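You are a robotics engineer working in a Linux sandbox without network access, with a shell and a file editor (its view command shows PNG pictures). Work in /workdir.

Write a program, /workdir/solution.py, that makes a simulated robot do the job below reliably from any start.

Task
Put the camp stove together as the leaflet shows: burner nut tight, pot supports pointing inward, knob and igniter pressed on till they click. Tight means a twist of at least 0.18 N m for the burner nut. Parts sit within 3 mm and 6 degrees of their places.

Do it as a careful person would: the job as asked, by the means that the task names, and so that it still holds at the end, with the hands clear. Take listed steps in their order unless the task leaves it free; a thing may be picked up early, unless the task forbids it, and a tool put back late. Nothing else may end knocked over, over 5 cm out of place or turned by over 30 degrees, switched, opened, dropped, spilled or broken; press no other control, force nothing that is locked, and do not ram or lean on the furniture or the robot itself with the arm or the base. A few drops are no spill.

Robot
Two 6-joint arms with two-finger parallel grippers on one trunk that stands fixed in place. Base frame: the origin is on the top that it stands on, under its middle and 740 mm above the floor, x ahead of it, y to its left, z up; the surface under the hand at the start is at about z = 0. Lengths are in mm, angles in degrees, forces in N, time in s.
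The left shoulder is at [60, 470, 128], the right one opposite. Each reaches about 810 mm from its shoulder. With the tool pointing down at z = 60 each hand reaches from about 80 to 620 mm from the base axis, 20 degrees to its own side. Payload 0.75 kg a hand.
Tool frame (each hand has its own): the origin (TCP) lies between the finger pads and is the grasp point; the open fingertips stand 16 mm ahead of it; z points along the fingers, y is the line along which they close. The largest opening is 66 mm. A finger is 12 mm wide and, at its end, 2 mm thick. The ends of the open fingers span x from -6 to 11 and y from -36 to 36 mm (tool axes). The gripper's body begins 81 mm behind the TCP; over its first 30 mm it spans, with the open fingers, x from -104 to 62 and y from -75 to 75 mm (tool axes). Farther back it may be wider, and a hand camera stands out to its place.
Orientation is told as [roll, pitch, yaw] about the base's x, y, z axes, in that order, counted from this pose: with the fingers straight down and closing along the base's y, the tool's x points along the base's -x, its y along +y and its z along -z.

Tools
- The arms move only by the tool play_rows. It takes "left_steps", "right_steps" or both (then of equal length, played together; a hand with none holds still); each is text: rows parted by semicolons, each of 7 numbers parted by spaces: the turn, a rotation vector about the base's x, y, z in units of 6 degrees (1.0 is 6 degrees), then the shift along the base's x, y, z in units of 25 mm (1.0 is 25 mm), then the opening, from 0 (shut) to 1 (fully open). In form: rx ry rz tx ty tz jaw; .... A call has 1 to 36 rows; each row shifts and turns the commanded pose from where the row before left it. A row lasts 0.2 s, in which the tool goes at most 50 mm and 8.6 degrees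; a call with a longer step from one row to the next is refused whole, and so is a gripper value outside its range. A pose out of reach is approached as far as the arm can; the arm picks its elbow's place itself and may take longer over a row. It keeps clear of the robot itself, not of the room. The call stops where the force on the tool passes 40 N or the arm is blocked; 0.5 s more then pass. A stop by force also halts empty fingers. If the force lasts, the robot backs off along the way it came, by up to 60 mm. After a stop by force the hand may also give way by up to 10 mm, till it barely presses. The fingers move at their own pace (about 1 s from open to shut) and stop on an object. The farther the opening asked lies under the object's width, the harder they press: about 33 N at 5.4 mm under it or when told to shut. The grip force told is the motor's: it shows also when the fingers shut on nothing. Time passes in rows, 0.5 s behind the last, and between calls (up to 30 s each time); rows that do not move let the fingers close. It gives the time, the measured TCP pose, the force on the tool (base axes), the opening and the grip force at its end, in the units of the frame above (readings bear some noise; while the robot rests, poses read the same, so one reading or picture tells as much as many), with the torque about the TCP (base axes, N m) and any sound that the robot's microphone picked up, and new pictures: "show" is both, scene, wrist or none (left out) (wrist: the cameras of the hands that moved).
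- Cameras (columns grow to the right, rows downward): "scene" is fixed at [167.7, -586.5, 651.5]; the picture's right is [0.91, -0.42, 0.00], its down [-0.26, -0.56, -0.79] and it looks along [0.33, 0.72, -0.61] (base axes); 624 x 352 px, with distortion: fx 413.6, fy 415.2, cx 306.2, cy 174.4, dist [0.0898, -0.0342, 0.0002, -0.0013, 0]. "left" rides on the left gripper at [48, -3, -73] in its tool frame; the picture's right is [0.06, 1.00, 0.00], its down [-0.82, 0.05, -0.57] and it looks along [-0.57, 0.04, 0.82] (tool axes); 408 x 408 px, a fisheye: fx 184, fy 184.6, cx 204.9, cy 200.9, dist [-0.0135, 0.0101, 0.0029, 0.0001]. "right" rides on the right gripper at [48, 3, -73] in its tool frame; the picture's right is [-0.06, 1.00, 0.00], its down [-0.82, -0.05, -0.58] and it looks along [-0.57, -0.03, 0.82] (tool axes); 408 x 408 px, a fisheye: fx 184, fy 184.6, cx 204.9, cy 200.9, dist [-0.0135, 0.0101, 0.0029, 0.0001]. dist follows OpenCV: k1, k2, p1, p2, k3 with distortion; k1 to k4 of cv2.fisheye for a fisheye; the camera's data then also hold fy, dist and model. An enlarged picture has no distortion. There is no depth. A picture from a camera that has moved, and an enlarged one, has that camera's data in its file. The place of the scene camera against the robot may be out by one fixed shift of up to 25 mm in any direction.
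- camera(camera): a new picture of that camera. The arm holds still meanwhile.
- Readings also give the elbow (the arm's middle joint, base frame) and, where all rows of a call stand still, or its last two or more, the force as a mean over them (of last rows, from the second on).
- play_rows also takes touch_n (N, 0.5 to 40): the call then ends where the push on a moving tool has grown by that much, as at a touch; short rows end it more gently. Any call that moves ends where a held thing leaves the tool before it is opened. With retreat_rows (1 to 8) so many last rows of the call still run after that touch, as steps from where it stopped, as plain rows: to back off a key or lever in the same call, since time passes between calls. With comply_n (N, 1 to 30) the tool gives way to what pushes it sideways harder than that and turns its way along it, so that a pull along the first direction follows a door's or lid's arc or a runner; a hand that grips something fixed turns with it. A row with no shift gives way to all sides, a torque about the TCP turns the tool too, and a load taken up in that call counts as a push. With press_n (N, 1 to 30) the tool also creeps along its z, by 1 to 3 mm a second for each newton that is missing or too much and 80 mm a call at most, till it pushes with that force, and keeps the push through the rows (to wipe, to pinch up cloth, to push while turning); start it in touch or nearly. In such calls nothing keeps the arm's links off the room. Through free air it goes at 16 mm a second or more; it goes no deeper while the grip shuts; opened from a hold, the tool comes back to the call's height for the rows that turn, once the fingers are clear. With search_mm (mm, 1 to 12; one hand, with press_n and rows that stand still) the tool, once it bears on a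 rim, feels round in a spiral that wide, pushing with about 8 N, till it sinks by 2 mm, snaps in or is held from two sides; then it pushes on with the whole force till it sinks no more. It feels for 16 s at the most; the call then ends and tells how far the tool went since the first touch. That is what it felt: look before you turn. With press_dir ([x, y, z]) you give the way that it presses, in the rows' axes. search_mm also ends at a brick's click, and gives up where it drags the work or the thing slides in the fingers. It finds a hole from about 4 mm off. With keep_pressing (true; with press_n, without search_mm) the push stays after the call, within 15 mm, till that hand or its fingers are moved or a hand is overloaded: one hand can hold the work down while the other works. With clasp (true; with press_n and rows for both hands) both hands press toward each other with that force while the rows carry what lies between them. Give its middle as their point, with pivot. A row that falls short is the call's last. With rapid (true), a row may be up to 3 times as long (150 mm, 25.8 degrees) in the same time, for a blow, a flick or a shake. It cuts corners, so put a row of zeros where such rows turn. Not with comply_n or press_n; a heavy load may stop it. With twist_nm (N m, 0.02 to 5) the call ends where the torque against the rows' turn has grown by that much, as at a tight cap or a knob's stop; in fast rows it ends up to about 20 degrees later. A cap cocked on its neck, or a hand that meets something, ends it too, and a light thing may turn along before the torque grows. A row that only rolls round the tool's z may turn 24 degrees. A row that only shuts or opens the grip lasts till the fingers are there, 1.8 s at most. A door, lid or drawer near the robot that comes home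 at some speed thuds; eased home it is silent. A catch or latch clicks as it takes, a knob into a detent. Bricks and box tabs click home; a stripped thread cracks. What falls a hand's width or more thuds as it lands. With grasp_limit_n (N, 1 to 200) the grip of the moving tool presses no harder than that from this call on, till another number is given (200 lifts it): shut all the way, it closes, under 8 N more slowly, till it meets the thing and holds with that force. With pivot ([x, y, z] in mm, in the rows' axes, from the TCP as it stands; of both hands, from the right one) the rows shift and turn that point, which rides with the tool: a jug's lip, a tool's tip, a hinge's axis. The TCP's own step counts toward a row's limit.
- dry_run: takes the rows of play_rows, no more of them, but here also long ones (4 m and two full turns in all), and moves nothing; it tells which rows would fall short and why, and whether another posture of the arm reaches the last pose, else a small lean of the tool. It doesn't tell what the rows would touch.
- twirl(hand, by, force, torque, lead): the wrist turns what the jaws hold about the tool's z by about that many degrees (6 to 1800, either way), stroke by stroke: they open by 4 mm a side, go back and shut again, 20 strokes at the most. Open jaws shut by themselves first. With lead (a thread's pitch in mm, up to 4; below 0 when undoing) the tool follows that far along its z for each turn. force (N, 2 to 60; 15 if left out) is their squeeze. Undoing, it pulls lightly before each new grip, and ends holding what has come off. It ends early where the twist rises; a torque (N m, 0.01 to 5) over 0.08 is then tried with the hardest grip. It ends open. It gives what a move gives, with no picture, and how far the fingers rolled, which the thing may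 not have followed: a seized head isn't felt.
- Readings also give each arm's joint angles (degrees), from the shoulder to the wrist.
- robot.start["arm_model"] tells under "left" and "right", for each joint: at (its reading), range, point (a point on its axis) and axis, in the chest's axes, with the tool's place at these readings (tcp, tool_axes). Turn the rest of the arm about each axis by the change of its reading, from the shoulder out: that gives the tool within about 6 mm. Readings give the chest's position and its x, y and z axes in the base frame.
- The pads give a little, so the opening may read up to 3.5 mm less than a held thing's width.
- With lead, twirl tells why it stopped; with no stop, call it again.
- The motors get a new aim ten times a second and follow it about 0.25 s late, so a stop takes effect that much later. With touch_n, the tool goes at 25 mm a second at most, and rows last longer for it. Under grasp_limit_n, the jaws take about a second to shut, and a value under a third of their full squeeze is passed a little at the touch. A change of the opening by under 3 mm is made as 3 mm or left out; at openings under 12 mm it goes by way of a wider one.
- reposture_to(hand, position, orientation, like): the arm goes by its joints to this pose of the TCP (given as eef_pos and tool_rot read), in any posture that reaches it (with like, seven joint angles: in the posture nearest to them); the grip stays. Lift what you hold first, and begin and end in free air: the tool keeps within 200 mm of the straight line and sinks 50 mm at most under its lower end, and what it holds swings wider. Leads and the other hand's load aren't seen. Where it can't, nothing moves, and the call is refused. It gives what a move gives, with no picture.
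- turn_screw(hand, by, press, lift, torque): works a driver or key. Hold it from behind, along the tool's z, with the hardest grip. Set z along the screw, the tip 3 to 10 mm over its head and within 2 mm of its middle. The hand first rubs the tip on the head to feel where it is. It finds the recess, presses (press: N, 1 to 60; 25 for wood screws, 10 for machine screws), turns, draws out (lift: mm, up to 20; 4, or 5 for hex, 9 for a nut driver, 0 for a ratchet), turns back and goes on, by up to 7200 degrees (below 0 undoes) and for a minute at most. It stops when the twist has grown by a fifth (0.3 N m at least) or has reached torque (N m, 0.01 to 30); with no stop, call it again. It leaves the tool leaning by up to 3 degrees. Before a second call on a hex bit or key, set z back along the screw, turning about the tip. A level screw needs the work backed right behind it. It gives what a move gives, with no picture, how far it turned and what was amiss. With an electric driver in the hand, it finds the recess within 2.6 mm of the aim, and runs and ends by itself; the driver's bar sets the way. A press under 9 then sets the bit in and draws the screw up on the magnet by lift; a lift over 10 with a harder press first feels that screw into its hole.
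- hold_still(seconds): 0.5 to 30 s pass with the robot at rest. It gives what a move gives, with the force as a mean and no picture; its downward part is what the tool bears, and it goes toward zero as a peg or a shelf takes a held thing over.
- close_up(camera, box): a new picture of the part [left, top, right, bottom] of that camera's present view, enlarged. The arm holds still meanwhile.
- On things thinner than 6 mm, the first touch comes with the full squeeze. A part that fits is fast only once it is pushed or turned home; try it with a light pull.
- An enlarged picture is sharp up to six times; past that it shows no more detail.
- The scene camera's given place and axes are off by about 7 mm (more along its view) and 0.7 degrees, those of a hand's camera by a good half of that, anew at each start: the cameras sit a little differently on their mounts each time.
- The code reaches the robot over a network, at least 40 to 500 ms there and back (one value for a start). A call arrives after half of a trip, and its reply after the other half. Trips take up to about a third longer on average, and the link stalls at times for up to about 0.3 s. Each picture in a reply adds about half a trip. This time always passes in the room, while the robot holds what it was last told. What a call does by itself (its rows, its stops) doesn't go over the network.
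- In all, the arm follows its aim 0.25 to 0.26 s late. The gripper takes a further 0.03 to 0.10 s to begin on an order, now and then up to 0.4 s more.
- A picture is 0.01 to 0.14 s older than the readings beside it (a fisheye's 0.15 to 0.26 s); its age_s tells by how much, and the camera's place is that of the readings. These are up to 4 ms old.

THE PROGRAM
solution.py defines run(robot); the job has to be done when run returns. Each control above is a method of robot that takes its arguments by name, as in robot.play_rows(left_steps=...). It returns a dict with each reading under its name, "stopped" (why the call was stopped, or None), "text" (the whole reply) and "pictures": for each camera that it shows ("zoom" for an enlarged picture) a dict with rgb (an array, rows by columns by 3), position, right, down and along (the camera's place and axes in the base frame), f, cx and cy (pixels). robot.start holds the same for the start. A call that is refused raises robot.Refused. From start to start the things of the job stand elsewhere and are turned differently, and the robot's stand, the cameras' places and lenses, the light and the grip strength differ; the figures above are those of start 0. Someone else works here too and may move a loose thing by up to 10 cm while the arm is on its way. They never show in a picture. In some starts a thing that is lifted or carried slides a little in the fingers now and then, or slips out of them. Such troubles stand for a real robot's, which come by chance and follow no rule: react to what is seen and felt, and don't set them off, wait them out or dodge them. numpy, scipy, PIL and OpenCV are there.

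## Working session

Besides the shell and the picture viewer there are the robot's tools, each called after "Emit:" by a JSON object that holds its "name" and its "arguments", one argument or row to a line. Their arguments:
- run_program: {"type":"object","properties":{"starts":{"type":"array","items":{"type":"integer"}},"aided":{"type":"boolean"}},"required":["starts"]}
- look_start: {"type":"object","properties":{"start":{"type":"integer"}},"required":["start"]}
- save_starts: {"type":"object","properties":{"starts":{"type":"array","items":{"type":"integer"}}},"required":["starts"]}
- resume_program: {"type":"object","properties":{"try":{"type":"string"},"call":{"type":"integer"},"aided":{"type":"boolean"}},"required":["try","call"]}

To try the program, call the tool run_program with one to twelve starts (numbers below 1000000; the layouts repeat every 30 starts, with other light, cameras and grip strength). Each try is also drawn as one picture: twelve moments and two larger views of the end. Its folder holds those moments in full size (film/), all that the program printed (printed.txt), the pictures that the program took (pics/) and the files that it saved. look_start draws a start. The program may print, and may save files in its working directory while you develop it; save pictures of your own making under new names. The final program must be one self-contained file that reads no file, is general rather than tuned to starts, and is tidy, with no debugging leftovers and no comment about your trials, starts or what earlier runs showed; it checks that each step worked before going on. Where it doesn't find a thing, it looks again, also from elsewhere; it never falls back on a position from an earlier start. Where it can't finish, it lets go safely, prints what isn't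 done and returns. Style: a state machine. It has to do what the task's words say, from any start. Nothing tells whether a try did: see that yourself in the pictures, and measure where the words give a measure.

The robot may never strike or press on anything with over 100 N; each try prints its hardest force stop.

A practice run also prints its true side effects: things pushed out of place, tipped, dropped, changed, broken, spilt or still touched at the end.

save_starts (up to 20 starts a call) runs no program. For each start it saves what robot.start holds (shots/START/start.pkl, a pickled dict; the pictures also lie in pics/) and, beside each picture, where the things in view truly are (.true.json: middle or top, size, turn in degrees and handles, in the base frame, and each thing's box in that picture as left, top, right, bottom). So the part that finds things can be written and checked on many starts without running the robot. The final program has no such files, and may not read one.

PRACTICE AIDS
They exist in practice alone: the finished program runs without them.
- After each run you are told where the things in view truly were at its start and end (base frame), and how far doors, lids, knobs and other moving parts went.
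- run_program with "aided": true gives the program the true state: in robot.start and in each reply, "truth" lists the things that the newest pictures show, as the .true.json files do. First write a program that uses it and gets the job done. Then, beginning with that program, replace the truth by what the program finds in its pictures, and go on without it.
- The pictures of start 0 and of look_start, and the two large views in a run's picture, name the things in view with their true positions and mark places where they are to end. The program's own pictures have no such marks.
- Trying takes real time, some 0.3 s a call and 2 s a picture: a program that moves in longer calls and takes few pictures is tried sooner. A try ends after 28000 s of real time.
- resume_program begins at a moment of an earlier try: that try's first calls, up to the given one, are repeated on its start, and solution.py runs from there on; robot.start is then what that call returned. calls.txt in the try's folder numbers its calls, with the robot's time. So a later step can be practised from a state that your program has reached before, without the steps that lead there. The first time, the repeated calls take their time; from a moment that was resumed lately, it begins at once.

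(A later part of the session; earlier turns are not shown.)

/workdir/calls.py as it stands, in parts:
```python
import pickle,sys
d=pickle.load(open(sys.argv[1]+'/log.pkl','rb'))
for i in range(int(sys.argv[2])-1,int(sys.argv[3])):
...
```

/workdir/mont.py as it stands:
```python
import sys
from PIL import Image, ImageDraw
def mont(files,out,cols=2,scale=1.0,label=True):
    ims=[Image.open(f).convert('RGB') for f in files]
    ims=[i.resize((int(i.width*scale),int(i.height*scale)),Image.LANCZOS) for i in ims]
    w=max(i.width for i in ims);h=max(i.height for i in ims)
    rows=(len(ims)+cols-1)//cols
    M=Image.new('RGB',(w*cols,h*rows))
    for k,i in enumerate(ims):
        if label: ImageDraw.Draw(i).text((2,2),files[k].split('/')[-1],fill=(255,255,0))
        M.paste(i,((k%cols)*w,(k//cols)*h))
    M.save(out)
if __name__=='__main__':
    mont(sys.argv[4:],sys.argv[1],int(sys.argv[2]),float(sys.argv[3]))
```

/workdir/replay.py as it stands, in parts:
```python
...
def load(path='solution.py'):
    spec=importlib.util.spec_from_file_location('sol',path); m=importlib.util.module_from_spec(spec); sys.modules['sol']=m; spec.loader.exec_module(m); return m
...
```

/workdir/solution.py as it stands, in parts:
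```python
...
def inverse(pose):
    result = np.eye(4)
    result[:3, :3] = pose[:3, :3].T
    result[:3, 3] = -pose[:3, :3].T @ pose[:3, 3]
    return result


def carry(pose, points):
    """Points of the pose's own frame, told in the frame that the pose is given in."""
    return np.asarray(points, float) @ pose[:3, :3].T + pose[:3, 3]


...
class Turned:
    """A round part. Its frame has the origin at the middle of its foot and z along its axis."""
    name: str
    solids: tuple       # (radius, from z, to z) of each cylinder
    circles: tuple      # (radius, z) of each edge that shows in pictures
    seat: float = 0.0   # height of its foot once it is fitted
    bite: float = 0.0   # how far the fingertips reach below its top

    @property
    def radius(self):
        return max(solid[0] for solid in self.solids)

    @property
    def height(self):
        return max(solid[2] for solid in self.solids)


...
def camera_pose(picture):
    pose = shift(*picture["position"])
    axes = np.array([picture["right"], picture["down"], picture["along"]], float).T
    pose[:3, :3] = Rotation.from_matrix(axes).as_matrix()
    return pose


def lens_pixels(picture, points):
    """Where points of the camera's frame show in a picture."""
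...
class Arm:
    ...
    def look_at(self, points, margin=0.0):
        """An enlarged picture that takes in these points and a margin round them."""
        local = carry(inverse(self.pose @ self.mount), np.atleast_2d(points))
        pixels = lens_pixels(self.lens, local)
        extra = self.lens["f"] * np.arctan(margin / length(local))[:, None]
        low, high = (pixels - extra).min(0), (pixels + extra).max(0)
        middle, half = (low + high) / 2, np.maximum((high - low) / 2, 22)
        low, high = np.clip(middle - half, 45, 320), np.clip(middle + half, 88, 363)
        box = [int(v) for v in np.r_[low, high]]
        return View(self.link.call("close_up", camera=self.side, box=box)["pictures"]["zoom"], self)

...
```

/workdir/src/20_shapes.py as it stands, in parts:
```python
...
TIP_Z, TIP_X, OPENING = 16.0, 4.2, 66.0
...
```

Emit:
{"name": "run_program", "arguments": {
  "starts": [11,9],
  "aided": true
}}

```text
start 11: the program ran to its end; ended at 455 s after 307 calls; force stops 0; side effects: stove arm2 is still touched; picture: runs/009_start11/film.png
truly, at the start (base frame, mm): camp stove base middle [307.0, 0.0, 43.0], turned -90.0 degrees; brass air collar middle [236.0, 179.0, 9.0], turned -125.0 degrees; wind guard middle [462.0, 295.0, 7.0], turned 63.0 degrees; copper burner head middle [261.0, 292.0, 12.0], turned 34.0 degrees; flame disc middle [346.0, 172.0, 5.0], turned 48.0 degrees; pot support middle [263.0, -220.0, 43.0], turned 72.0 degrees; pot support middle [242.0, -284.0, 43.0], turned -108.0 degrees; pot support middle [325.0, -240.0, 43.0], turned 72.0 degrees; pot support middle [304.0, -304.0, 43.0], turned -108.0 degrees; burner nut middle [410.0, 120.0, 6.0], turned -40.0 degrees; red gas knob middle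 [453.0, 51.0, 10.0], turned 102.0 degrees; push igniter middle [290.0, -129.0, 10.0], turned 138.0 degrees; slotted wooden block middle [314.0, -272.0, 10.0], turned -108.0 degrees; leaflet middle [591.0, -16.0, 133.0], turned -91.0 degrees
truly, at the end (base frame, mm): camp stove base middle [319.0, 15.0, 43.0], turned -140.0 degrees; brass air collar middle [334.0, -2.0, 31.0], turned -180.0 degrees; wind guard middle [334.0, -2.0, 46.0], turned 11.0 degrees; copper burner head middle [334.0, -3.0, 54.0], turned 0.0 degrees; flame disc middle [334.0, -2.0, 70.0], turned -165.0 degrees; pot support middle [263.0, -220.0, 43.0], turned 72.0 degrees; pot support middle [359.0, -4.0, 113.0], turned -173.0 degrees; pot support middle [325.0, -240.0, 43.0], turned 72.0 degrees; pot support middle [304.0, -304.0, 43.0], turned -108.0 degrees; burner nut middle [334.0, -2.0, 81.0], turned -94.0 degrees; red gas knob middle [453.0, 51.0, 10.0], turned 102.0 degrees; push igniter middle [290.0, -129.0, 10.0], turned 138.0 degrees; leaflet middle [591.0, -16.0, 133.0], turned -91.0 degrees; slotted wooden block middle [314.0, -272.0, 10.0], turned -108.0 degrees
 undo 3.1 lag -0.07 F [-3.   5.  -1.4] T [-0.15  0.    0.  ] w 0.0 26.0 -93.0 -140.0
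[262 398s] undo -0.9 lag 0.02 F [-5.9  9.5 -1.8] T [-0.16 -0.12  0.05] w 0.0 25.4 -93.0 -140.0
[264 400s] undo -4.9 lag -0.19 F [-5.2  8.6 -2. ] T [-0.21 -0.11 -0.02] w 0.0 25.6 -93.0 -140.0
[266 401s] undo -8.9 lag -0.24 F [  6.3 -10.6   6.7] T [ 0.18  0.03 -0.02] w 0.0 25.6 -93.0 -140.0
[268 403s] undo -12.9 lag -0.04 F [ 4.3 -6.6  1.8] T [ 0.1   0.05 -0.03] w 0.0 25.1 -93.0 -140.0
[270 404s] undo -16.9 lag -0.17 F [ 3.4 -5.2  2.9] T [ 0.15  0.04 -0.04] w 0.0 26.0 -93.0 -140.0
[272 406s] undo -20.9 lag -0.16 F [  6.8 -12.1   5.5] T [ 0.15  0.16 -0.06] w 0.0 25.5 -93.0 -140.0
[274 407s] undo -24.9 lag -0.48 F [  6.9 -11.7   5.1] T [ 0.16  0.08 -0.01] w 0.0 25.9 -93.0 -140.0
[276 409s] undo -28.9 lag -0.12 F [ 4.  -7.2  3.2] T [-0.11  0.   -0.03] w 0.0 25.6 -93.0 -140.0
[278 410s] undo -32.9 lag -0.06 F [-3.9  4.4 -1.1] T [-0.21 -0.08  0.01] w 0.0 25.4 -93.0 -140.0
[283 415s]  seated 0.87 [ 1.27  2.04 75.23] lean 1.8 stove [346.66  -4.38  -0.74]
[283 415s] burner nut [334.0, -2.0, 81.0] -93.0 0 camp stove base [319.0, 15.0, 43.0] -140.0 0
[292 430s] shut F [-0.2  0.4  6.7] T [-0.09  0.04  0.  ] w 3.8 33.7
[294 435s] lifted F [ 0.8  1.3 -3.7] T [ 0.19 -0.12 -0.01] w 3.8 32.9
[298 440s] pic [[  -0.9     0.43   -0.01  330.97]
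 [   0.43    0.9    -0.03 -190.43]
 [  -0.01   -0.03   -1.    156.1 ]
 [   0.      0.      0.      1.  ]]
[301 444s] pic [[  -0.43   -0.9    -0.03  328.82]
 [  -0.9     0.43    0.   -189.52]
 [   0.01    0.03   -1.    159.51]
 [   0.      0.      0.      1.  ]]
[307 455s]    <play_rows> None right hand out of reach, approached as far as the arm can: row 20 (row 20: the arm is stretched; short by 3.0 mm and 3.0 degrees)
Traceback (most recent call last):
  File "solution.py", line 863, in run
    try: _run(rec)
         ~~~~^^^^^
  File "solution.py", line 813, in run
    if a.slack(T)>0: go(a,shift(z=20)@T,0); a.glide(T,rest=3); a.look_at(carry(a.pose@held,[0,0,-40]),45); near_stove(a,stove,None,None,fitted); a.glide(shift(z=20)@T,rest=0)
                     ~~^^^^^^^^^^^^^^^^^^^
  File "solution.py", line 686, in go
    def go(a,pose,rest=3): a.follow(a.swing(a.pose,pose),rest=rest)
                           ~~~~~~~~^^^^^^^^^^^^^^^^^^^^^^^^^^^^^^^^
  File "solution.py", line 553, in follow
    raise Trouble(f"the {self.side} arm was held up ({reply['stopped'] or 'out of reach'})")
<run_path>.Trouble: the right arm was held up (out of reach)

cpu 13 s

start 9: the program ran to its end; ended at 130 s after 57 calls; force stops 0; side effects: stove arm2 is still touched; picture: runs/009_start9/film.png
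truly, at the start (base frame, mm): camp stove base middle [291.0, -13.0, 43.0], turned -84.0 degrees; brass air collar middle [459.0, 19.0, 9.0], turned 74.0 degrees; wind guard middle [178.0, 244.0, 7.0], turned 178.0 degrees; copper burner head middle [84.0, 149.0, 12.0], turned -90.0 degrees; flame disc middle [437.0, 254.0, 5.0], turned 47.0 degrees; pot support middle [246.0, -210.0, 43.0], turned 103.0 degrees; pot support middle [261.0, -276.0, 43.0], turned -77.0 degrees; pot support middle [309.0, -196.0, 43.0], turned 103.0 degrees; pot support middle [324.0, -262.0, 43.0], turned -77.0 degrees; burner nut middle [457.0, -83.0, 6.0], turned 164.0 degrees; red gas knob middle [301.0, 289.0, 10.0], turned 94.0 degrees; push igniter middle [463.0, -144.0, 10.0], turned 122.0 degrees; slotted wooden block middle [316.0, -229.0, 10.0], turned -77.0 degrees; leaflet middle [629.0, -19.0, 133.0], turned -92.0 degrees
truly, at the end (base frame, mm): camp stove base middle [292.0, -9.0, 43.0], turned -81.0 degrees; wind guard middle [178.0, 244.0, 7.0], turned 178.0 degrees; copper burner head middle [84.0, 149.0, 12.0], turned -90.0 degrees; flame disc middle [437.0, 254.0, 5.0], turned 47.0 degrees; pot support middle [246.0, -210.0, 43.0], turned 103.0 degrees; pot support middle [285.0, -49.0, 105.0], turned -129.0 degrees; pot support middle [309.0, -196.0, 43.0], turned 103.0 degrees; pot support middle [324.0, -262.0, 43.0], turned -77.0 degrees; burner nut middle [457.0, -83.0, 6.0], turned 164.0 degrees; red gas knob middle [301.0, 289.0, 10.0], turned 94.0 degrees; push igniter middle [463.0, -144.0, 10.0], turned 122.0 degrees; slotted wooden block middle [317.0, -229.0, 10.0], turned -77.0 degrees; leaflet middle [629.0, -19.0, 133.0], turned -92.0 degrees
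[2 4s] fingers True [-0.01  0.04 -0.06  2.13 -1.62  5.13] [ 2.08 -1.69  5.1 ]
[4 7s] fingers True [-0.06 -0.03  0.14 -0.85  4.55 -0.36] [-0.82  4.58 -0.34]
[6 12s] left share 0.91 220 res 0.1 [ 0.    0.1   0.17  3.15  0.26 -0.05 -0.05  0.   -0.    0.    0.   -0.  ] [319.51  -5.38 -86.31]
[8 16s] left share 0.86 210 res 0.5 [-0.    0.19  0.01  3.01  0.55 -3.22 -0.07  0.01 -0.05 -0.01  0.   -0.  ] [320.18  -4.28 -83.07]
[10 22s] left share 0.96 244 res 0.2 [-0.    0.16  0.08  3.02  0.49 -3.2  -0.05  0.04 -0.05 -0.65 -0.26  0.01] [320.22  -4.91 -83.1 ]
[12 30s] left share 0.97 228 res 0.5 [-0.    0.16  0.08  3.08  0.41 -3.38 -0.07  0.12 -0.05 -0.77 -0.42  0.02] [320.78  -5.09 -82.92]
[15 43s] right share 0.95 240 res 0.2 [-0.83 -0.63  0.48  1.96  1.56 -1.15 -0.05  0.02 -0.02  0.37 -0.57 -0.  ] [309.78 -10.89 -84.31]
[17 48s] right share 0.83 209 res 1.2 [-0.75 -0.24 -0.18  1.73  1.96 -1.2  -0.28  0.02 -0.02  0.52 -0.27  0.  ] [310.22 -10.71 -84.21]
[19 53s] right share 0.92 237 res 0.4 [-0.86 -0.22 -0.18  1.85  2.08 -1.36 -0.2  -0.12 -0.02 -0.28 -0.03  0.  ] [310.58 -10.51 -84.18]
[21 62s] right share 0.94 244 res 0.6 [-0.86 -0.23 -0.18  1.86  2.13 -1.32 -0.17 -0.13 -0.02 -0.37 -0.04  0.01] [310.46 -10.57 -84.2 ]
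[33 84s] shut F [0.  0.6 5.1] T [-0.05  0.07  0.01] w 4.2 33.0
[35 90s] lifted F [ 1.4  1.4 -2.1] T [0.   0.09 0.  ] w 4.2 32.9
[39 98s] pic [[  -0.31    0.95   -0.03  330.75]
 [   0.95    0.31   -0.04 -189.4 ]
 [  -0.03   -0.04   -1.    157.45]
 [   0.      0.      0.      1.  ]]
[42 102s] pic [[  -0.95   -0.31   -0.04  328.67]
 [  -0.31    0.95   -0.   -188.56]
 [   0.03    0.01   -1.    158.87]
 [   0.      0.      0.      1.  ]]
cpu 6 s
```

```bash
cd /workdir && grep "share\|pressed\|stroke\| nut 0\| settle \|tight\|<play" runs/009_start11/printed.txt | cut -c1-170 | sed -n '4p;8,75p'
```

```text
[12 28s] left share 0.96 214 res 0.3 [ 0.    0.24  0.01  0.82 -3.55  1.4   0.1  -0.06  0.03 -1.27 -0.56 -0.  ] [345.94   0.19 -89.5 ]
[21 57s] right share 0.95 244 res 0.3 [-0.51 -0.09  0.16  0.94 -3.37 -1.08 -0.05  0.19 -0.02 -0.68 -0.29  0.01] [342.56  -1.69 -90.05]
[38 89s]  pressed [-0.06 -0.65 25.5 ] F [-2.8  2.3  7.1] T [-0.05 -0.05  0.03] w 22.0 32.7
[61 124s]  pressed [ 0.02 -1.07 39.22] F [-0.8  0.6  5.3] T [-0.12 -0.08  0.02] w 56.8 32.9
[84 159s]  pressed [-0.29 -0.99 44.47] F [-2.1  3.7 -1.1] T [-0.21 -0.14 -0.02] w 35.6 33.4
[109 194s]  pressed [-0.26 -0.86 65.39] F [-0.6  1.3 -1.2] T [-0.15 -0.13 -0.01] w 44.8 31.8
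[135 230s] stroke 150.0 [-1.33  0.07 97.83] F [ 4.  -3.9  2.7] T [-0.16  0.    0.01] w 23.8 33.4 [330.0, 1.0, 88.0] 151.0 0 [307.0, 1.0, 43.0] -89.0 0
[139 235s]  nut 0.82 [-0.13 -0.16 81.31] tcp [-3.45 -3.31 95.66]
[143 240s]  settle False [  0.89   0.21 101.54]
[146 247s] stroke 149.0 [  2.     3.45 102.07] F [ 10.1 -16.5   0.5] T [0.31 0.02 0.05] w 23.8 33.0 [331.0, 0.0, 87.0] -141.0 0 [308.0, 0.0, 43.0] -90.0 0
[150 253s]  nut 0.78 [-0.14 -0.15 80.41] tcp [ -0.15   0.16 103.24]
[151 255s]  settle True [-0.47  0.35 98.86]
[154 263s] stroke 149.0 [-0.07 -0.76 97.86] F [ 4.3 -9.6  7.4] T [0.12 0.16 0.02] w 24.6 33.0 [331.0, 0.0, 86.0] -76.0 0 [308.0, 0.0, 43.0] -90.0 0
[158 268s]  nut 0.83 [-0.32 -0.14 79.15] tcp [-0.73 -0.55 90.58]
[160 271s]  settle True [-0.2   0.36 96.22]
[163 277s] stroke 149.0 [-0.52  1.59 97.49] F [  6.6 -10.   -2.8] T [0.09 0.13 0.04] w 24.4 33.6 [332.0, 1.0, 85.0] -21.0 0 [317.0, 18.0, 43.0] -138.0 0
[167 282s]  nut 0.81 [ 0.4   2.75 78.91] tcp [  1.78   2.9  101.29]
[171 287s]  settle False [ 0.74  3.62 98.36]
[174 293s] stroke 149.0 [ 0.73  3.35 98.79] F [ 4.6 -5.9  8.4] T [0.28 0.02 0.01] w 23.8 32.8 [332.0, 1.0, 84.0] 42.0 0 [317.0, 18.0, 43.0] -138.0 0
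[178 299s]  nut 0.26 [-1.64  3.69 75.94] tcp [ 2.54  4.98 93.98]
[179 301s]  settle True [ 2.34  5.17 93.7 ]
[182 309s] stroke 149.0 [ 2.86  7.94 94.1 ] F [ 4.  -5.1  0.1] T [-0.08 -0.12  0.03] w 23.8 33.3 [333.0, 1.0, 83.0] 111.0 0 [317.0, 18.0, 43.0] -138.0 0
[186 315s]  nut 0.22 [-4.6  -2.57 78.16] tcp [-0.96  7.08 92.79]
[187 317s]  settle True [-0.97  7.3  95.8 ]
[190 325s] stroke 149.0 [ 1.64  8.52 96.24] F [ 10.1 -15.8   0. ] T [0.14 0.08 0.04] w 23.8 33.5 [332.0, -1.0, 82.0] -177.0 0 [317.0, 16.0, 43.0] -139.0 0
[194 330s]  nut 0.20 [-1.99 -0.74 83.71] tcp [-2.38  7.78 96.56]
[195 332s]  settle True [ -1.52   7.71 100.51]
[197 339s]    <play_rows> stopped in row 19 (left hand): the torque grew by the amount asked; the commanded pose is now the measured one stopped in row 19 (left hand): th
[198 339s] stroke 148.0 [-1.27  9.32 98.83] F [  6.4 -10.4   5.9] T [ 0.22  0.15 -0.09] w 23.8 33.4 [332.0, -1.0, 81.0] -103.0 0 [317.0, 16.0, 43.0] -139.0 0
[202 344s]  nut 0.17 [-2.73  0.68 83.93] tcp [ 0.94  3.47 94.3 ]
[204 347s]  settle True [ -2.15   8.07 101.77]
[206 350s] pressed [ -1.8    6.14 101.92] F [ 4.  -6.3 16.7] T [-0.01  0.02 -0.04] w 24.0 32.7
[208 352s] tight -143.0 lag 0.01 [ -1.88   5.95 100.59] F [ 1.7 -3.3 12.4] T [-0.21 -0.11  0.01] w 23.8 33.7 -103.0 -139.0
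[210 354s] tight -137.0 lag 0.61 [-2.35  5.83 99.15] F [ 2.5 -4.5 13.9] T [-0.1  -0.17  0.12] w 23.8 32.4 -103.0 -139.0
[212 355s] tight -131.0 lag 0.81 [-2.55  5.8  98.58] F [ 3.  -6.2 14.4] T [ 0.03 -0.15  0.2 ] w 23.8 32.8 -106.0 -139.0
[214 357s] tight -125.0 lag 1.22 [-2.65  5.78 98.17] F [ 0.1 -0.5 11.6] T [-0.22 -0.28  0.25] w 23.8 33.0 -110.0 -139.0
[216 359s] tight -119.0 lag 1.61 [-2.76  5.76 97.82] F [-0.8  0.6 10.3] T [-0.35 -0.31  0.34] w 24.0 33.3 -114.0 -139.0
[218 361s] tight -113.0 lag 1.51 [-2.66  5.91 96.93] F [-1.1  1.4 11.1] T [-0.26 -0.34  0.31] w 24.4 33.0 -116.0 -139.0
[220 362s] tight -107.0 lag 1.43 [-2.12  4.82 95.97] F [-1.7  0.7  8.7] T [-0.26 -0.34  0.3 ] w 24.6 33.0 -116.0 -139.0
[222 364s] tight -101.0 lag -0.01 [-1.07  2.75 95.52] F [-1.1  1.2  8.7] T [-0.32 -0.15  0.07] w 23.6 32.9 -117.0 -139.0
[224 366s] tight -95.0 lag 0.66 [-0.65  1.62 95.34] F [  5.5 -10.2  15.1] T [ 0.09 -0.09  0.16] w 23.2 33.4 -117.0 -139.0
[226 368s] tight -89.0 lag 1.03 [-0.12  0.39 95.29] F [-3.3  3.1  8.8] T [-0.4  -0.33  0.24] w 23.4 32.9 -117.0 -139.0
[228 369s] tight -83.0 lag -0.10 [-0.29 -1.38 94.71] F [-1.8 -0.7  9.9] T [-0.07 -0.22  0.06] w 22.4 32.7 -117.0 -139.0
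[230 371s] tight -77.0 lag -0.81 [-0.76 -3.53 94.55] F [-4.1  1.  12. ] T [-0.22 -0.22 -0.04] w 20.4 33.0 -115.0 -139.0
[232 373s] tight -71.0 lag 0.58 [-0.94 -4.85 94.64] F [-8.2  8.7  8.9] T [-0.4  -0.24  0.14] w 19.6 32.8 -115.0 -139.0
[234 374s] tight -65.0 lag 1.03 [-1.74 -5.66 94.69] F [-3.9  0.6 14.9] T [-0.22 -0.11  0.18] w 19.2 33.6 -116.0 -139.0
[235 376s]    <play_rows> stopped in row 4 (left hand): the held thing left the tool; the commanded pose is now the measured one stopped in row 4 (left hand): the held th
[236 376s] tight -58.9 lag 0.00 [  1.27 -10.75  94.89] F [-4.   7.4 -0.7] T [-0.11 -0.11  0.01] w 0.0 25.6 -93.0 -140.0
[238 378s] tight -52.9 lag 0.76 [  1.38 -11.15  94.92] F [-0.2  1.6  0.9] T [-0.17 -0.12  0.03] w 0.0 25.8 -93.0 -140.0
[240 380s] tight -46.9 lag 0.57 [  1.86 -11.19  95.63] F [-0.5 -1.7  0.9] T [ 0.   -0.05  0.  ] w 0.0 26.1 -93.0 -140.0
[242 381s] tight -40.9 lag 0.30 [  1.85 -11.48  95.73] F [-2.5  3.6 -0.7] T [-0.12 -0.02  0.03] w 0.0 25.9 -93.0 -140.0
[244 383s] tight -34.9 lag 0.45 [  1.35 -11.89  95.74] F [-5.1  6.7 -1.8] T [-0.17 -0.03  0.01] w 0.0 26.1 -93.0 -140.0
[246 385s] tight -28.9 lag 0.48 [  1.54 -11.84  96.24] F [-5.4  8.3 -1.7] T [-0.15 -0.01  0.04] w 0.0 25.5 -93.0 -140.0
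[248 386s] tight -22.9 lag 0.33 [  0.88 -10.6   97.81] F [-2.6  6.5  0.4] T [-0.07  0.01  0.02] w 0.0 25.7 -93.0 -140.0
[250 388s] tight -16.9 lag 0.36 [  1.58 -10.67  98.38] F [-7.2 10.  -2.6] T [-0.24 -0.1   0.05] w 0.0 25.2 -93.0 -140.0
[252 390s] tight -10.9 lag 0.07 [  1.37 -10.59  98.06] F [-5.9  9.6 -1.2] T [-0.13 -0.14  0.06] w 0.0 25.7 -93.0 -140.0
[254 392s] tight -4.9 lag 0.10 [  1.7  -10.58  96.84] F [ 2.4 -3.4  1.9] T [ 0.15  0.15 -0.03] w 0.0 25.7 -93.0 -140.0
[256 393s] tight 1.1 lag 0.19 [  1.36 -10.29  97.9 ] F [-0.1  0.9  0.8] T [ 0.05 -0.01  0.03] w 0.0 26.2 -93.0 -140.0
[258 395s] tight 7.1 lag 0.33 [  1.22 -10.49  95.51] F [ 3.4 -7.   1.9] T [ 0.14  0.2  -0.04] w 0.0 25.6 -93.0 -140.0
[307 455s]    <play_rows> None right hand out of reach, approached as far as the arm can: row 20 (row 20: the arm is stretched; short by 3.0 mm and 3.0 degrees)
```

```bash
cd /workdir && python3 mont.py t/m.png 4 0.75 $(ls runs/009_start11/pics/*zoom.png | tail -10) $(ls runs/009_start9/pics/*zoom.png | tail -6)
```

```text
(no output)
```

View /workdir/t/m.png

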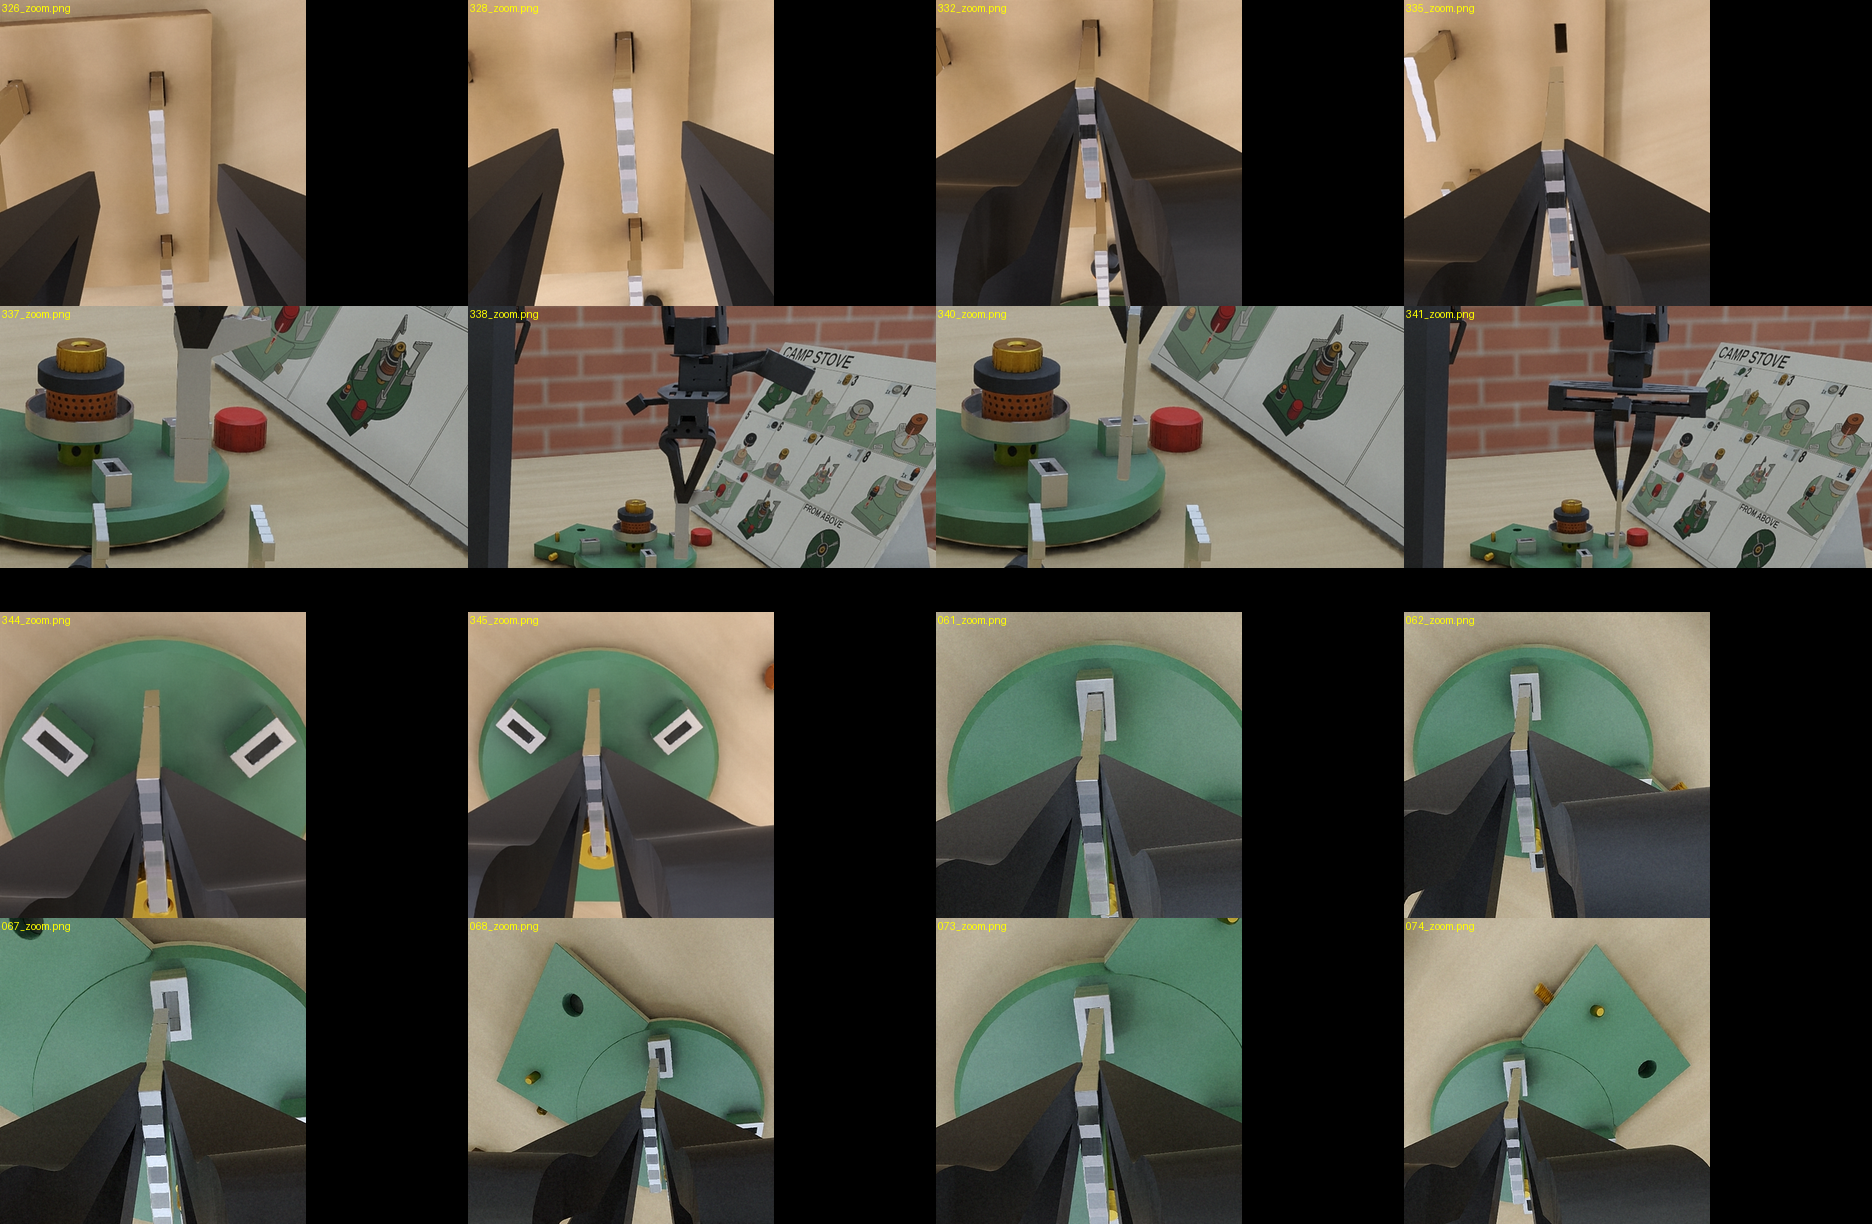

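```bash
cd /workdir && cat > an7.py <<'EOF'
import os,sys,numpy as np,replay,pickle,cv2
m=replay.load('solution.py'); globals().update({k:v for k,v in vars(m).items() if not k.startswith('__')})
def views(run):
    d=pickle.load(open(run+'/log.pkl','rb')); out=[]; last=None
    for n,k,r in d['log']:
        if n=='play_rows' and 'right_steps' in k: last=r
        if n=='close_up' and k['camera']=='scene':
            p=dict(r['pictures']['zoom']); p['rgb']=cv2.imdecode(p['rgb'],1); out.append((p,last))
    return out
def rect(p,T,ax,ur,vr,s,off=(0,0),step=10):
    u,v=np.meshgrid(np.arange(ur[0],ur[1],1/s),np.arange(vr[0],vr[1],1/s)); P=np.zeros(u.shape+(3,)); P[...,ax]=u+off[0]; P[...,2]=v+off[1]
    px=lens_pixels(p,carry(inverse(camera_pose(p))@T,P)).astype(np.float32); im=cv2.remap(p['rgb'],px[...,0],px[...,1],cv2.INTER_CUBIC); im=(255*(im/255.)**.6).astype(np.uint8)
    for x in range(int(np.ceil(ur[0]/step))*step,ur[1],step):
        for y in range(int(np.ceil(vr[0]/step))*step,vr[1],step): cv2.circle(im,(int((x-ur[0])*s),int((y-vr[0])*s)),1,(0,0,255),-1)
        cv2.putText(im,str(x),(int((x-ur[0])*s)-10,10),0,.35,(0,0,200))
    for y in range(int(np.ceil(vr[0]/step))*step,vr[1],step): cv2.putText(im,str(y),(0,int((y-vr[0])*s)+3),0,.35,(0,0,200))
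    return im
V=views('runs/009_start11')
T1=np.array([[-.9,.43,-.01,330.97],[.43,.9,-.03,-190.43],[-.01,-.03,-1,156.1],[0,0,0,1]]); T2=np.array([[-.43,-.9,-.03,328.82],[-.9,.43,0,-189.52],[.01,.03,-1,159.51],[0,0,0,1]])
o1=eval(sys.argv[1]); o2=eval(sys.argv[2])
a=rect(V[0][0],T1,0,(-45,25),(-10,90),8,o1); b=rect(V[1][0],T1,0,(-170,90),(-230,37),3,o1,20); c=rect(V[3][0],T2,1,(-110,110),(-230,37),3,o2,20)
cv2.imwrite('t/m.png',np.hstack([x[:800] for x in (a,b,c)])[...,::-1])
EOF
python3 an7.py "(0,0)" "(0,0)"
```

```text
(no output)
```

View /workdir/t/m.png

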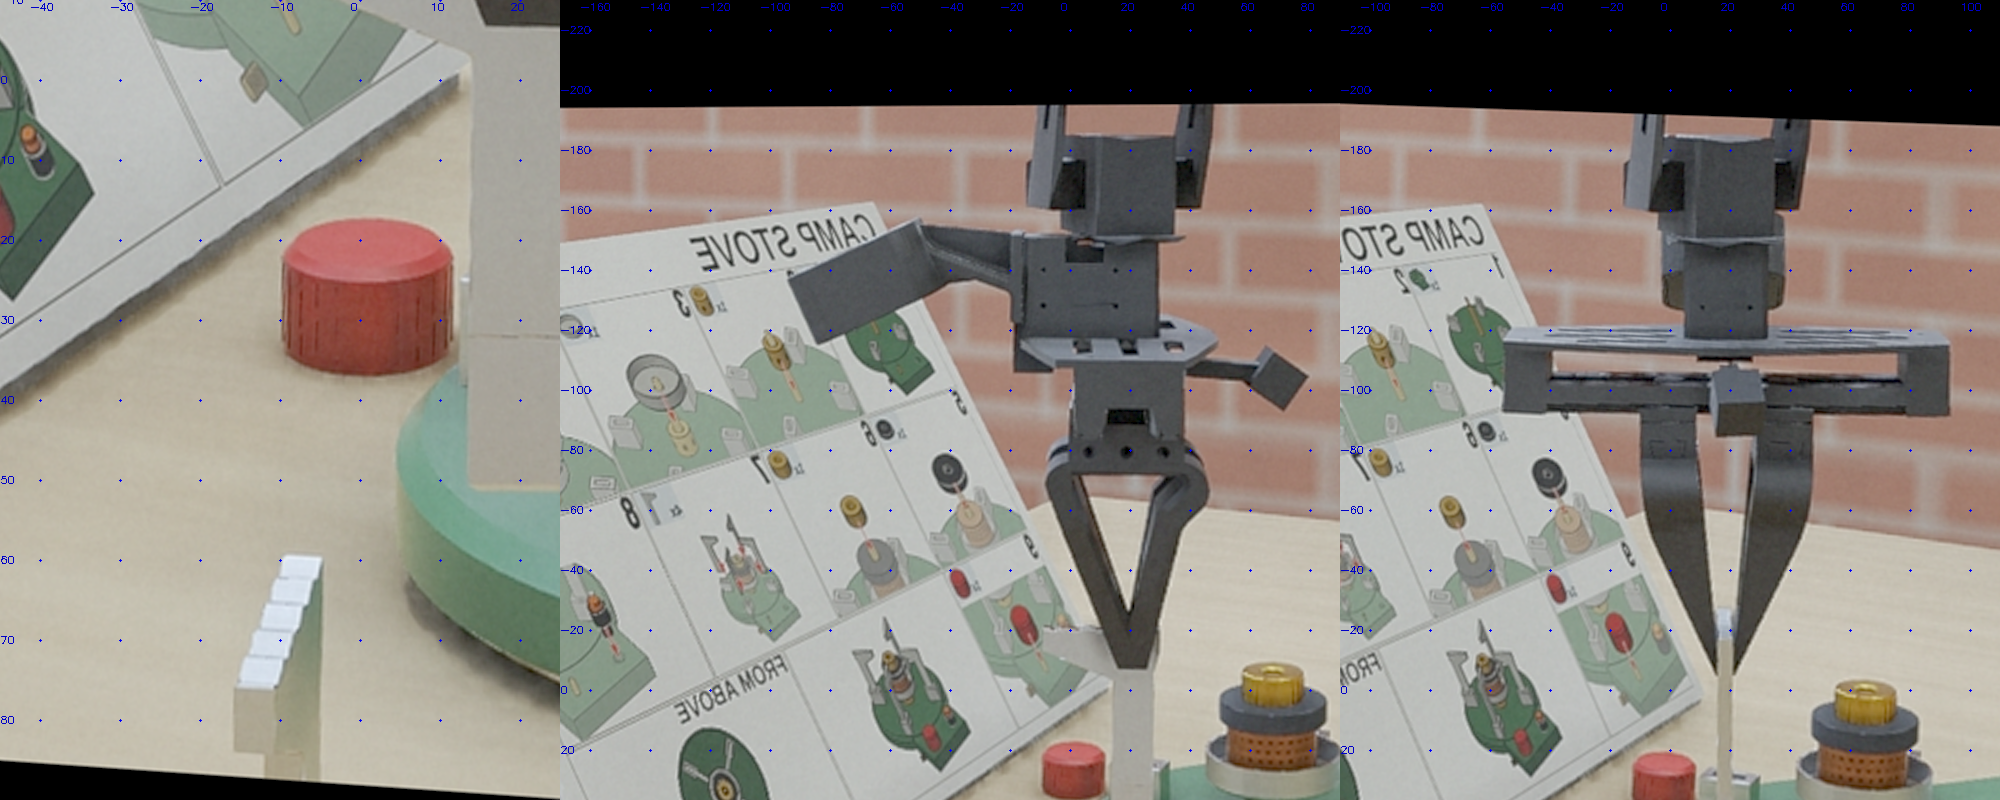

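```bash
cd /workdir
cat >> an7.py <<'EOF'
W=views('runs/009_start9'); T3=np.array([[-.31,.95,-.03,330.75],[.95,.31,-.04,-189.4],[-.03,-.04,-1,157.45],[0,0,0,1]])
a=rect(V[0][0],T1,0,(-35,20),(-10,90),8,(17,-23.5),5); b=rect(V[1][0],T1,0,(-35,20),(-10,90),8,(17,-23.5),5); c=rect(W[0][0],T3,0,(-55,45),(-20,80),8,o1,5)
cv2.imwrite('t/m.png',np.hstack([x[:800] for x in (a,b,c)])[...,::-1])
EOF
python3 an7.py "(0,0)" "(0,0)"; python3 mont.py t/m2.png 3 1.5 runs/005_start11/pics/149_zoom.png runs/005_start11/pics/158_zoom.png runs/005_start11/pics/163_zoom.png runs/009_start11/pics/328_zoom.png runs/009_start11/pics/344_zoom.png runs/009_start9/pics/067_zoom.png
```

```text
(no output)
```

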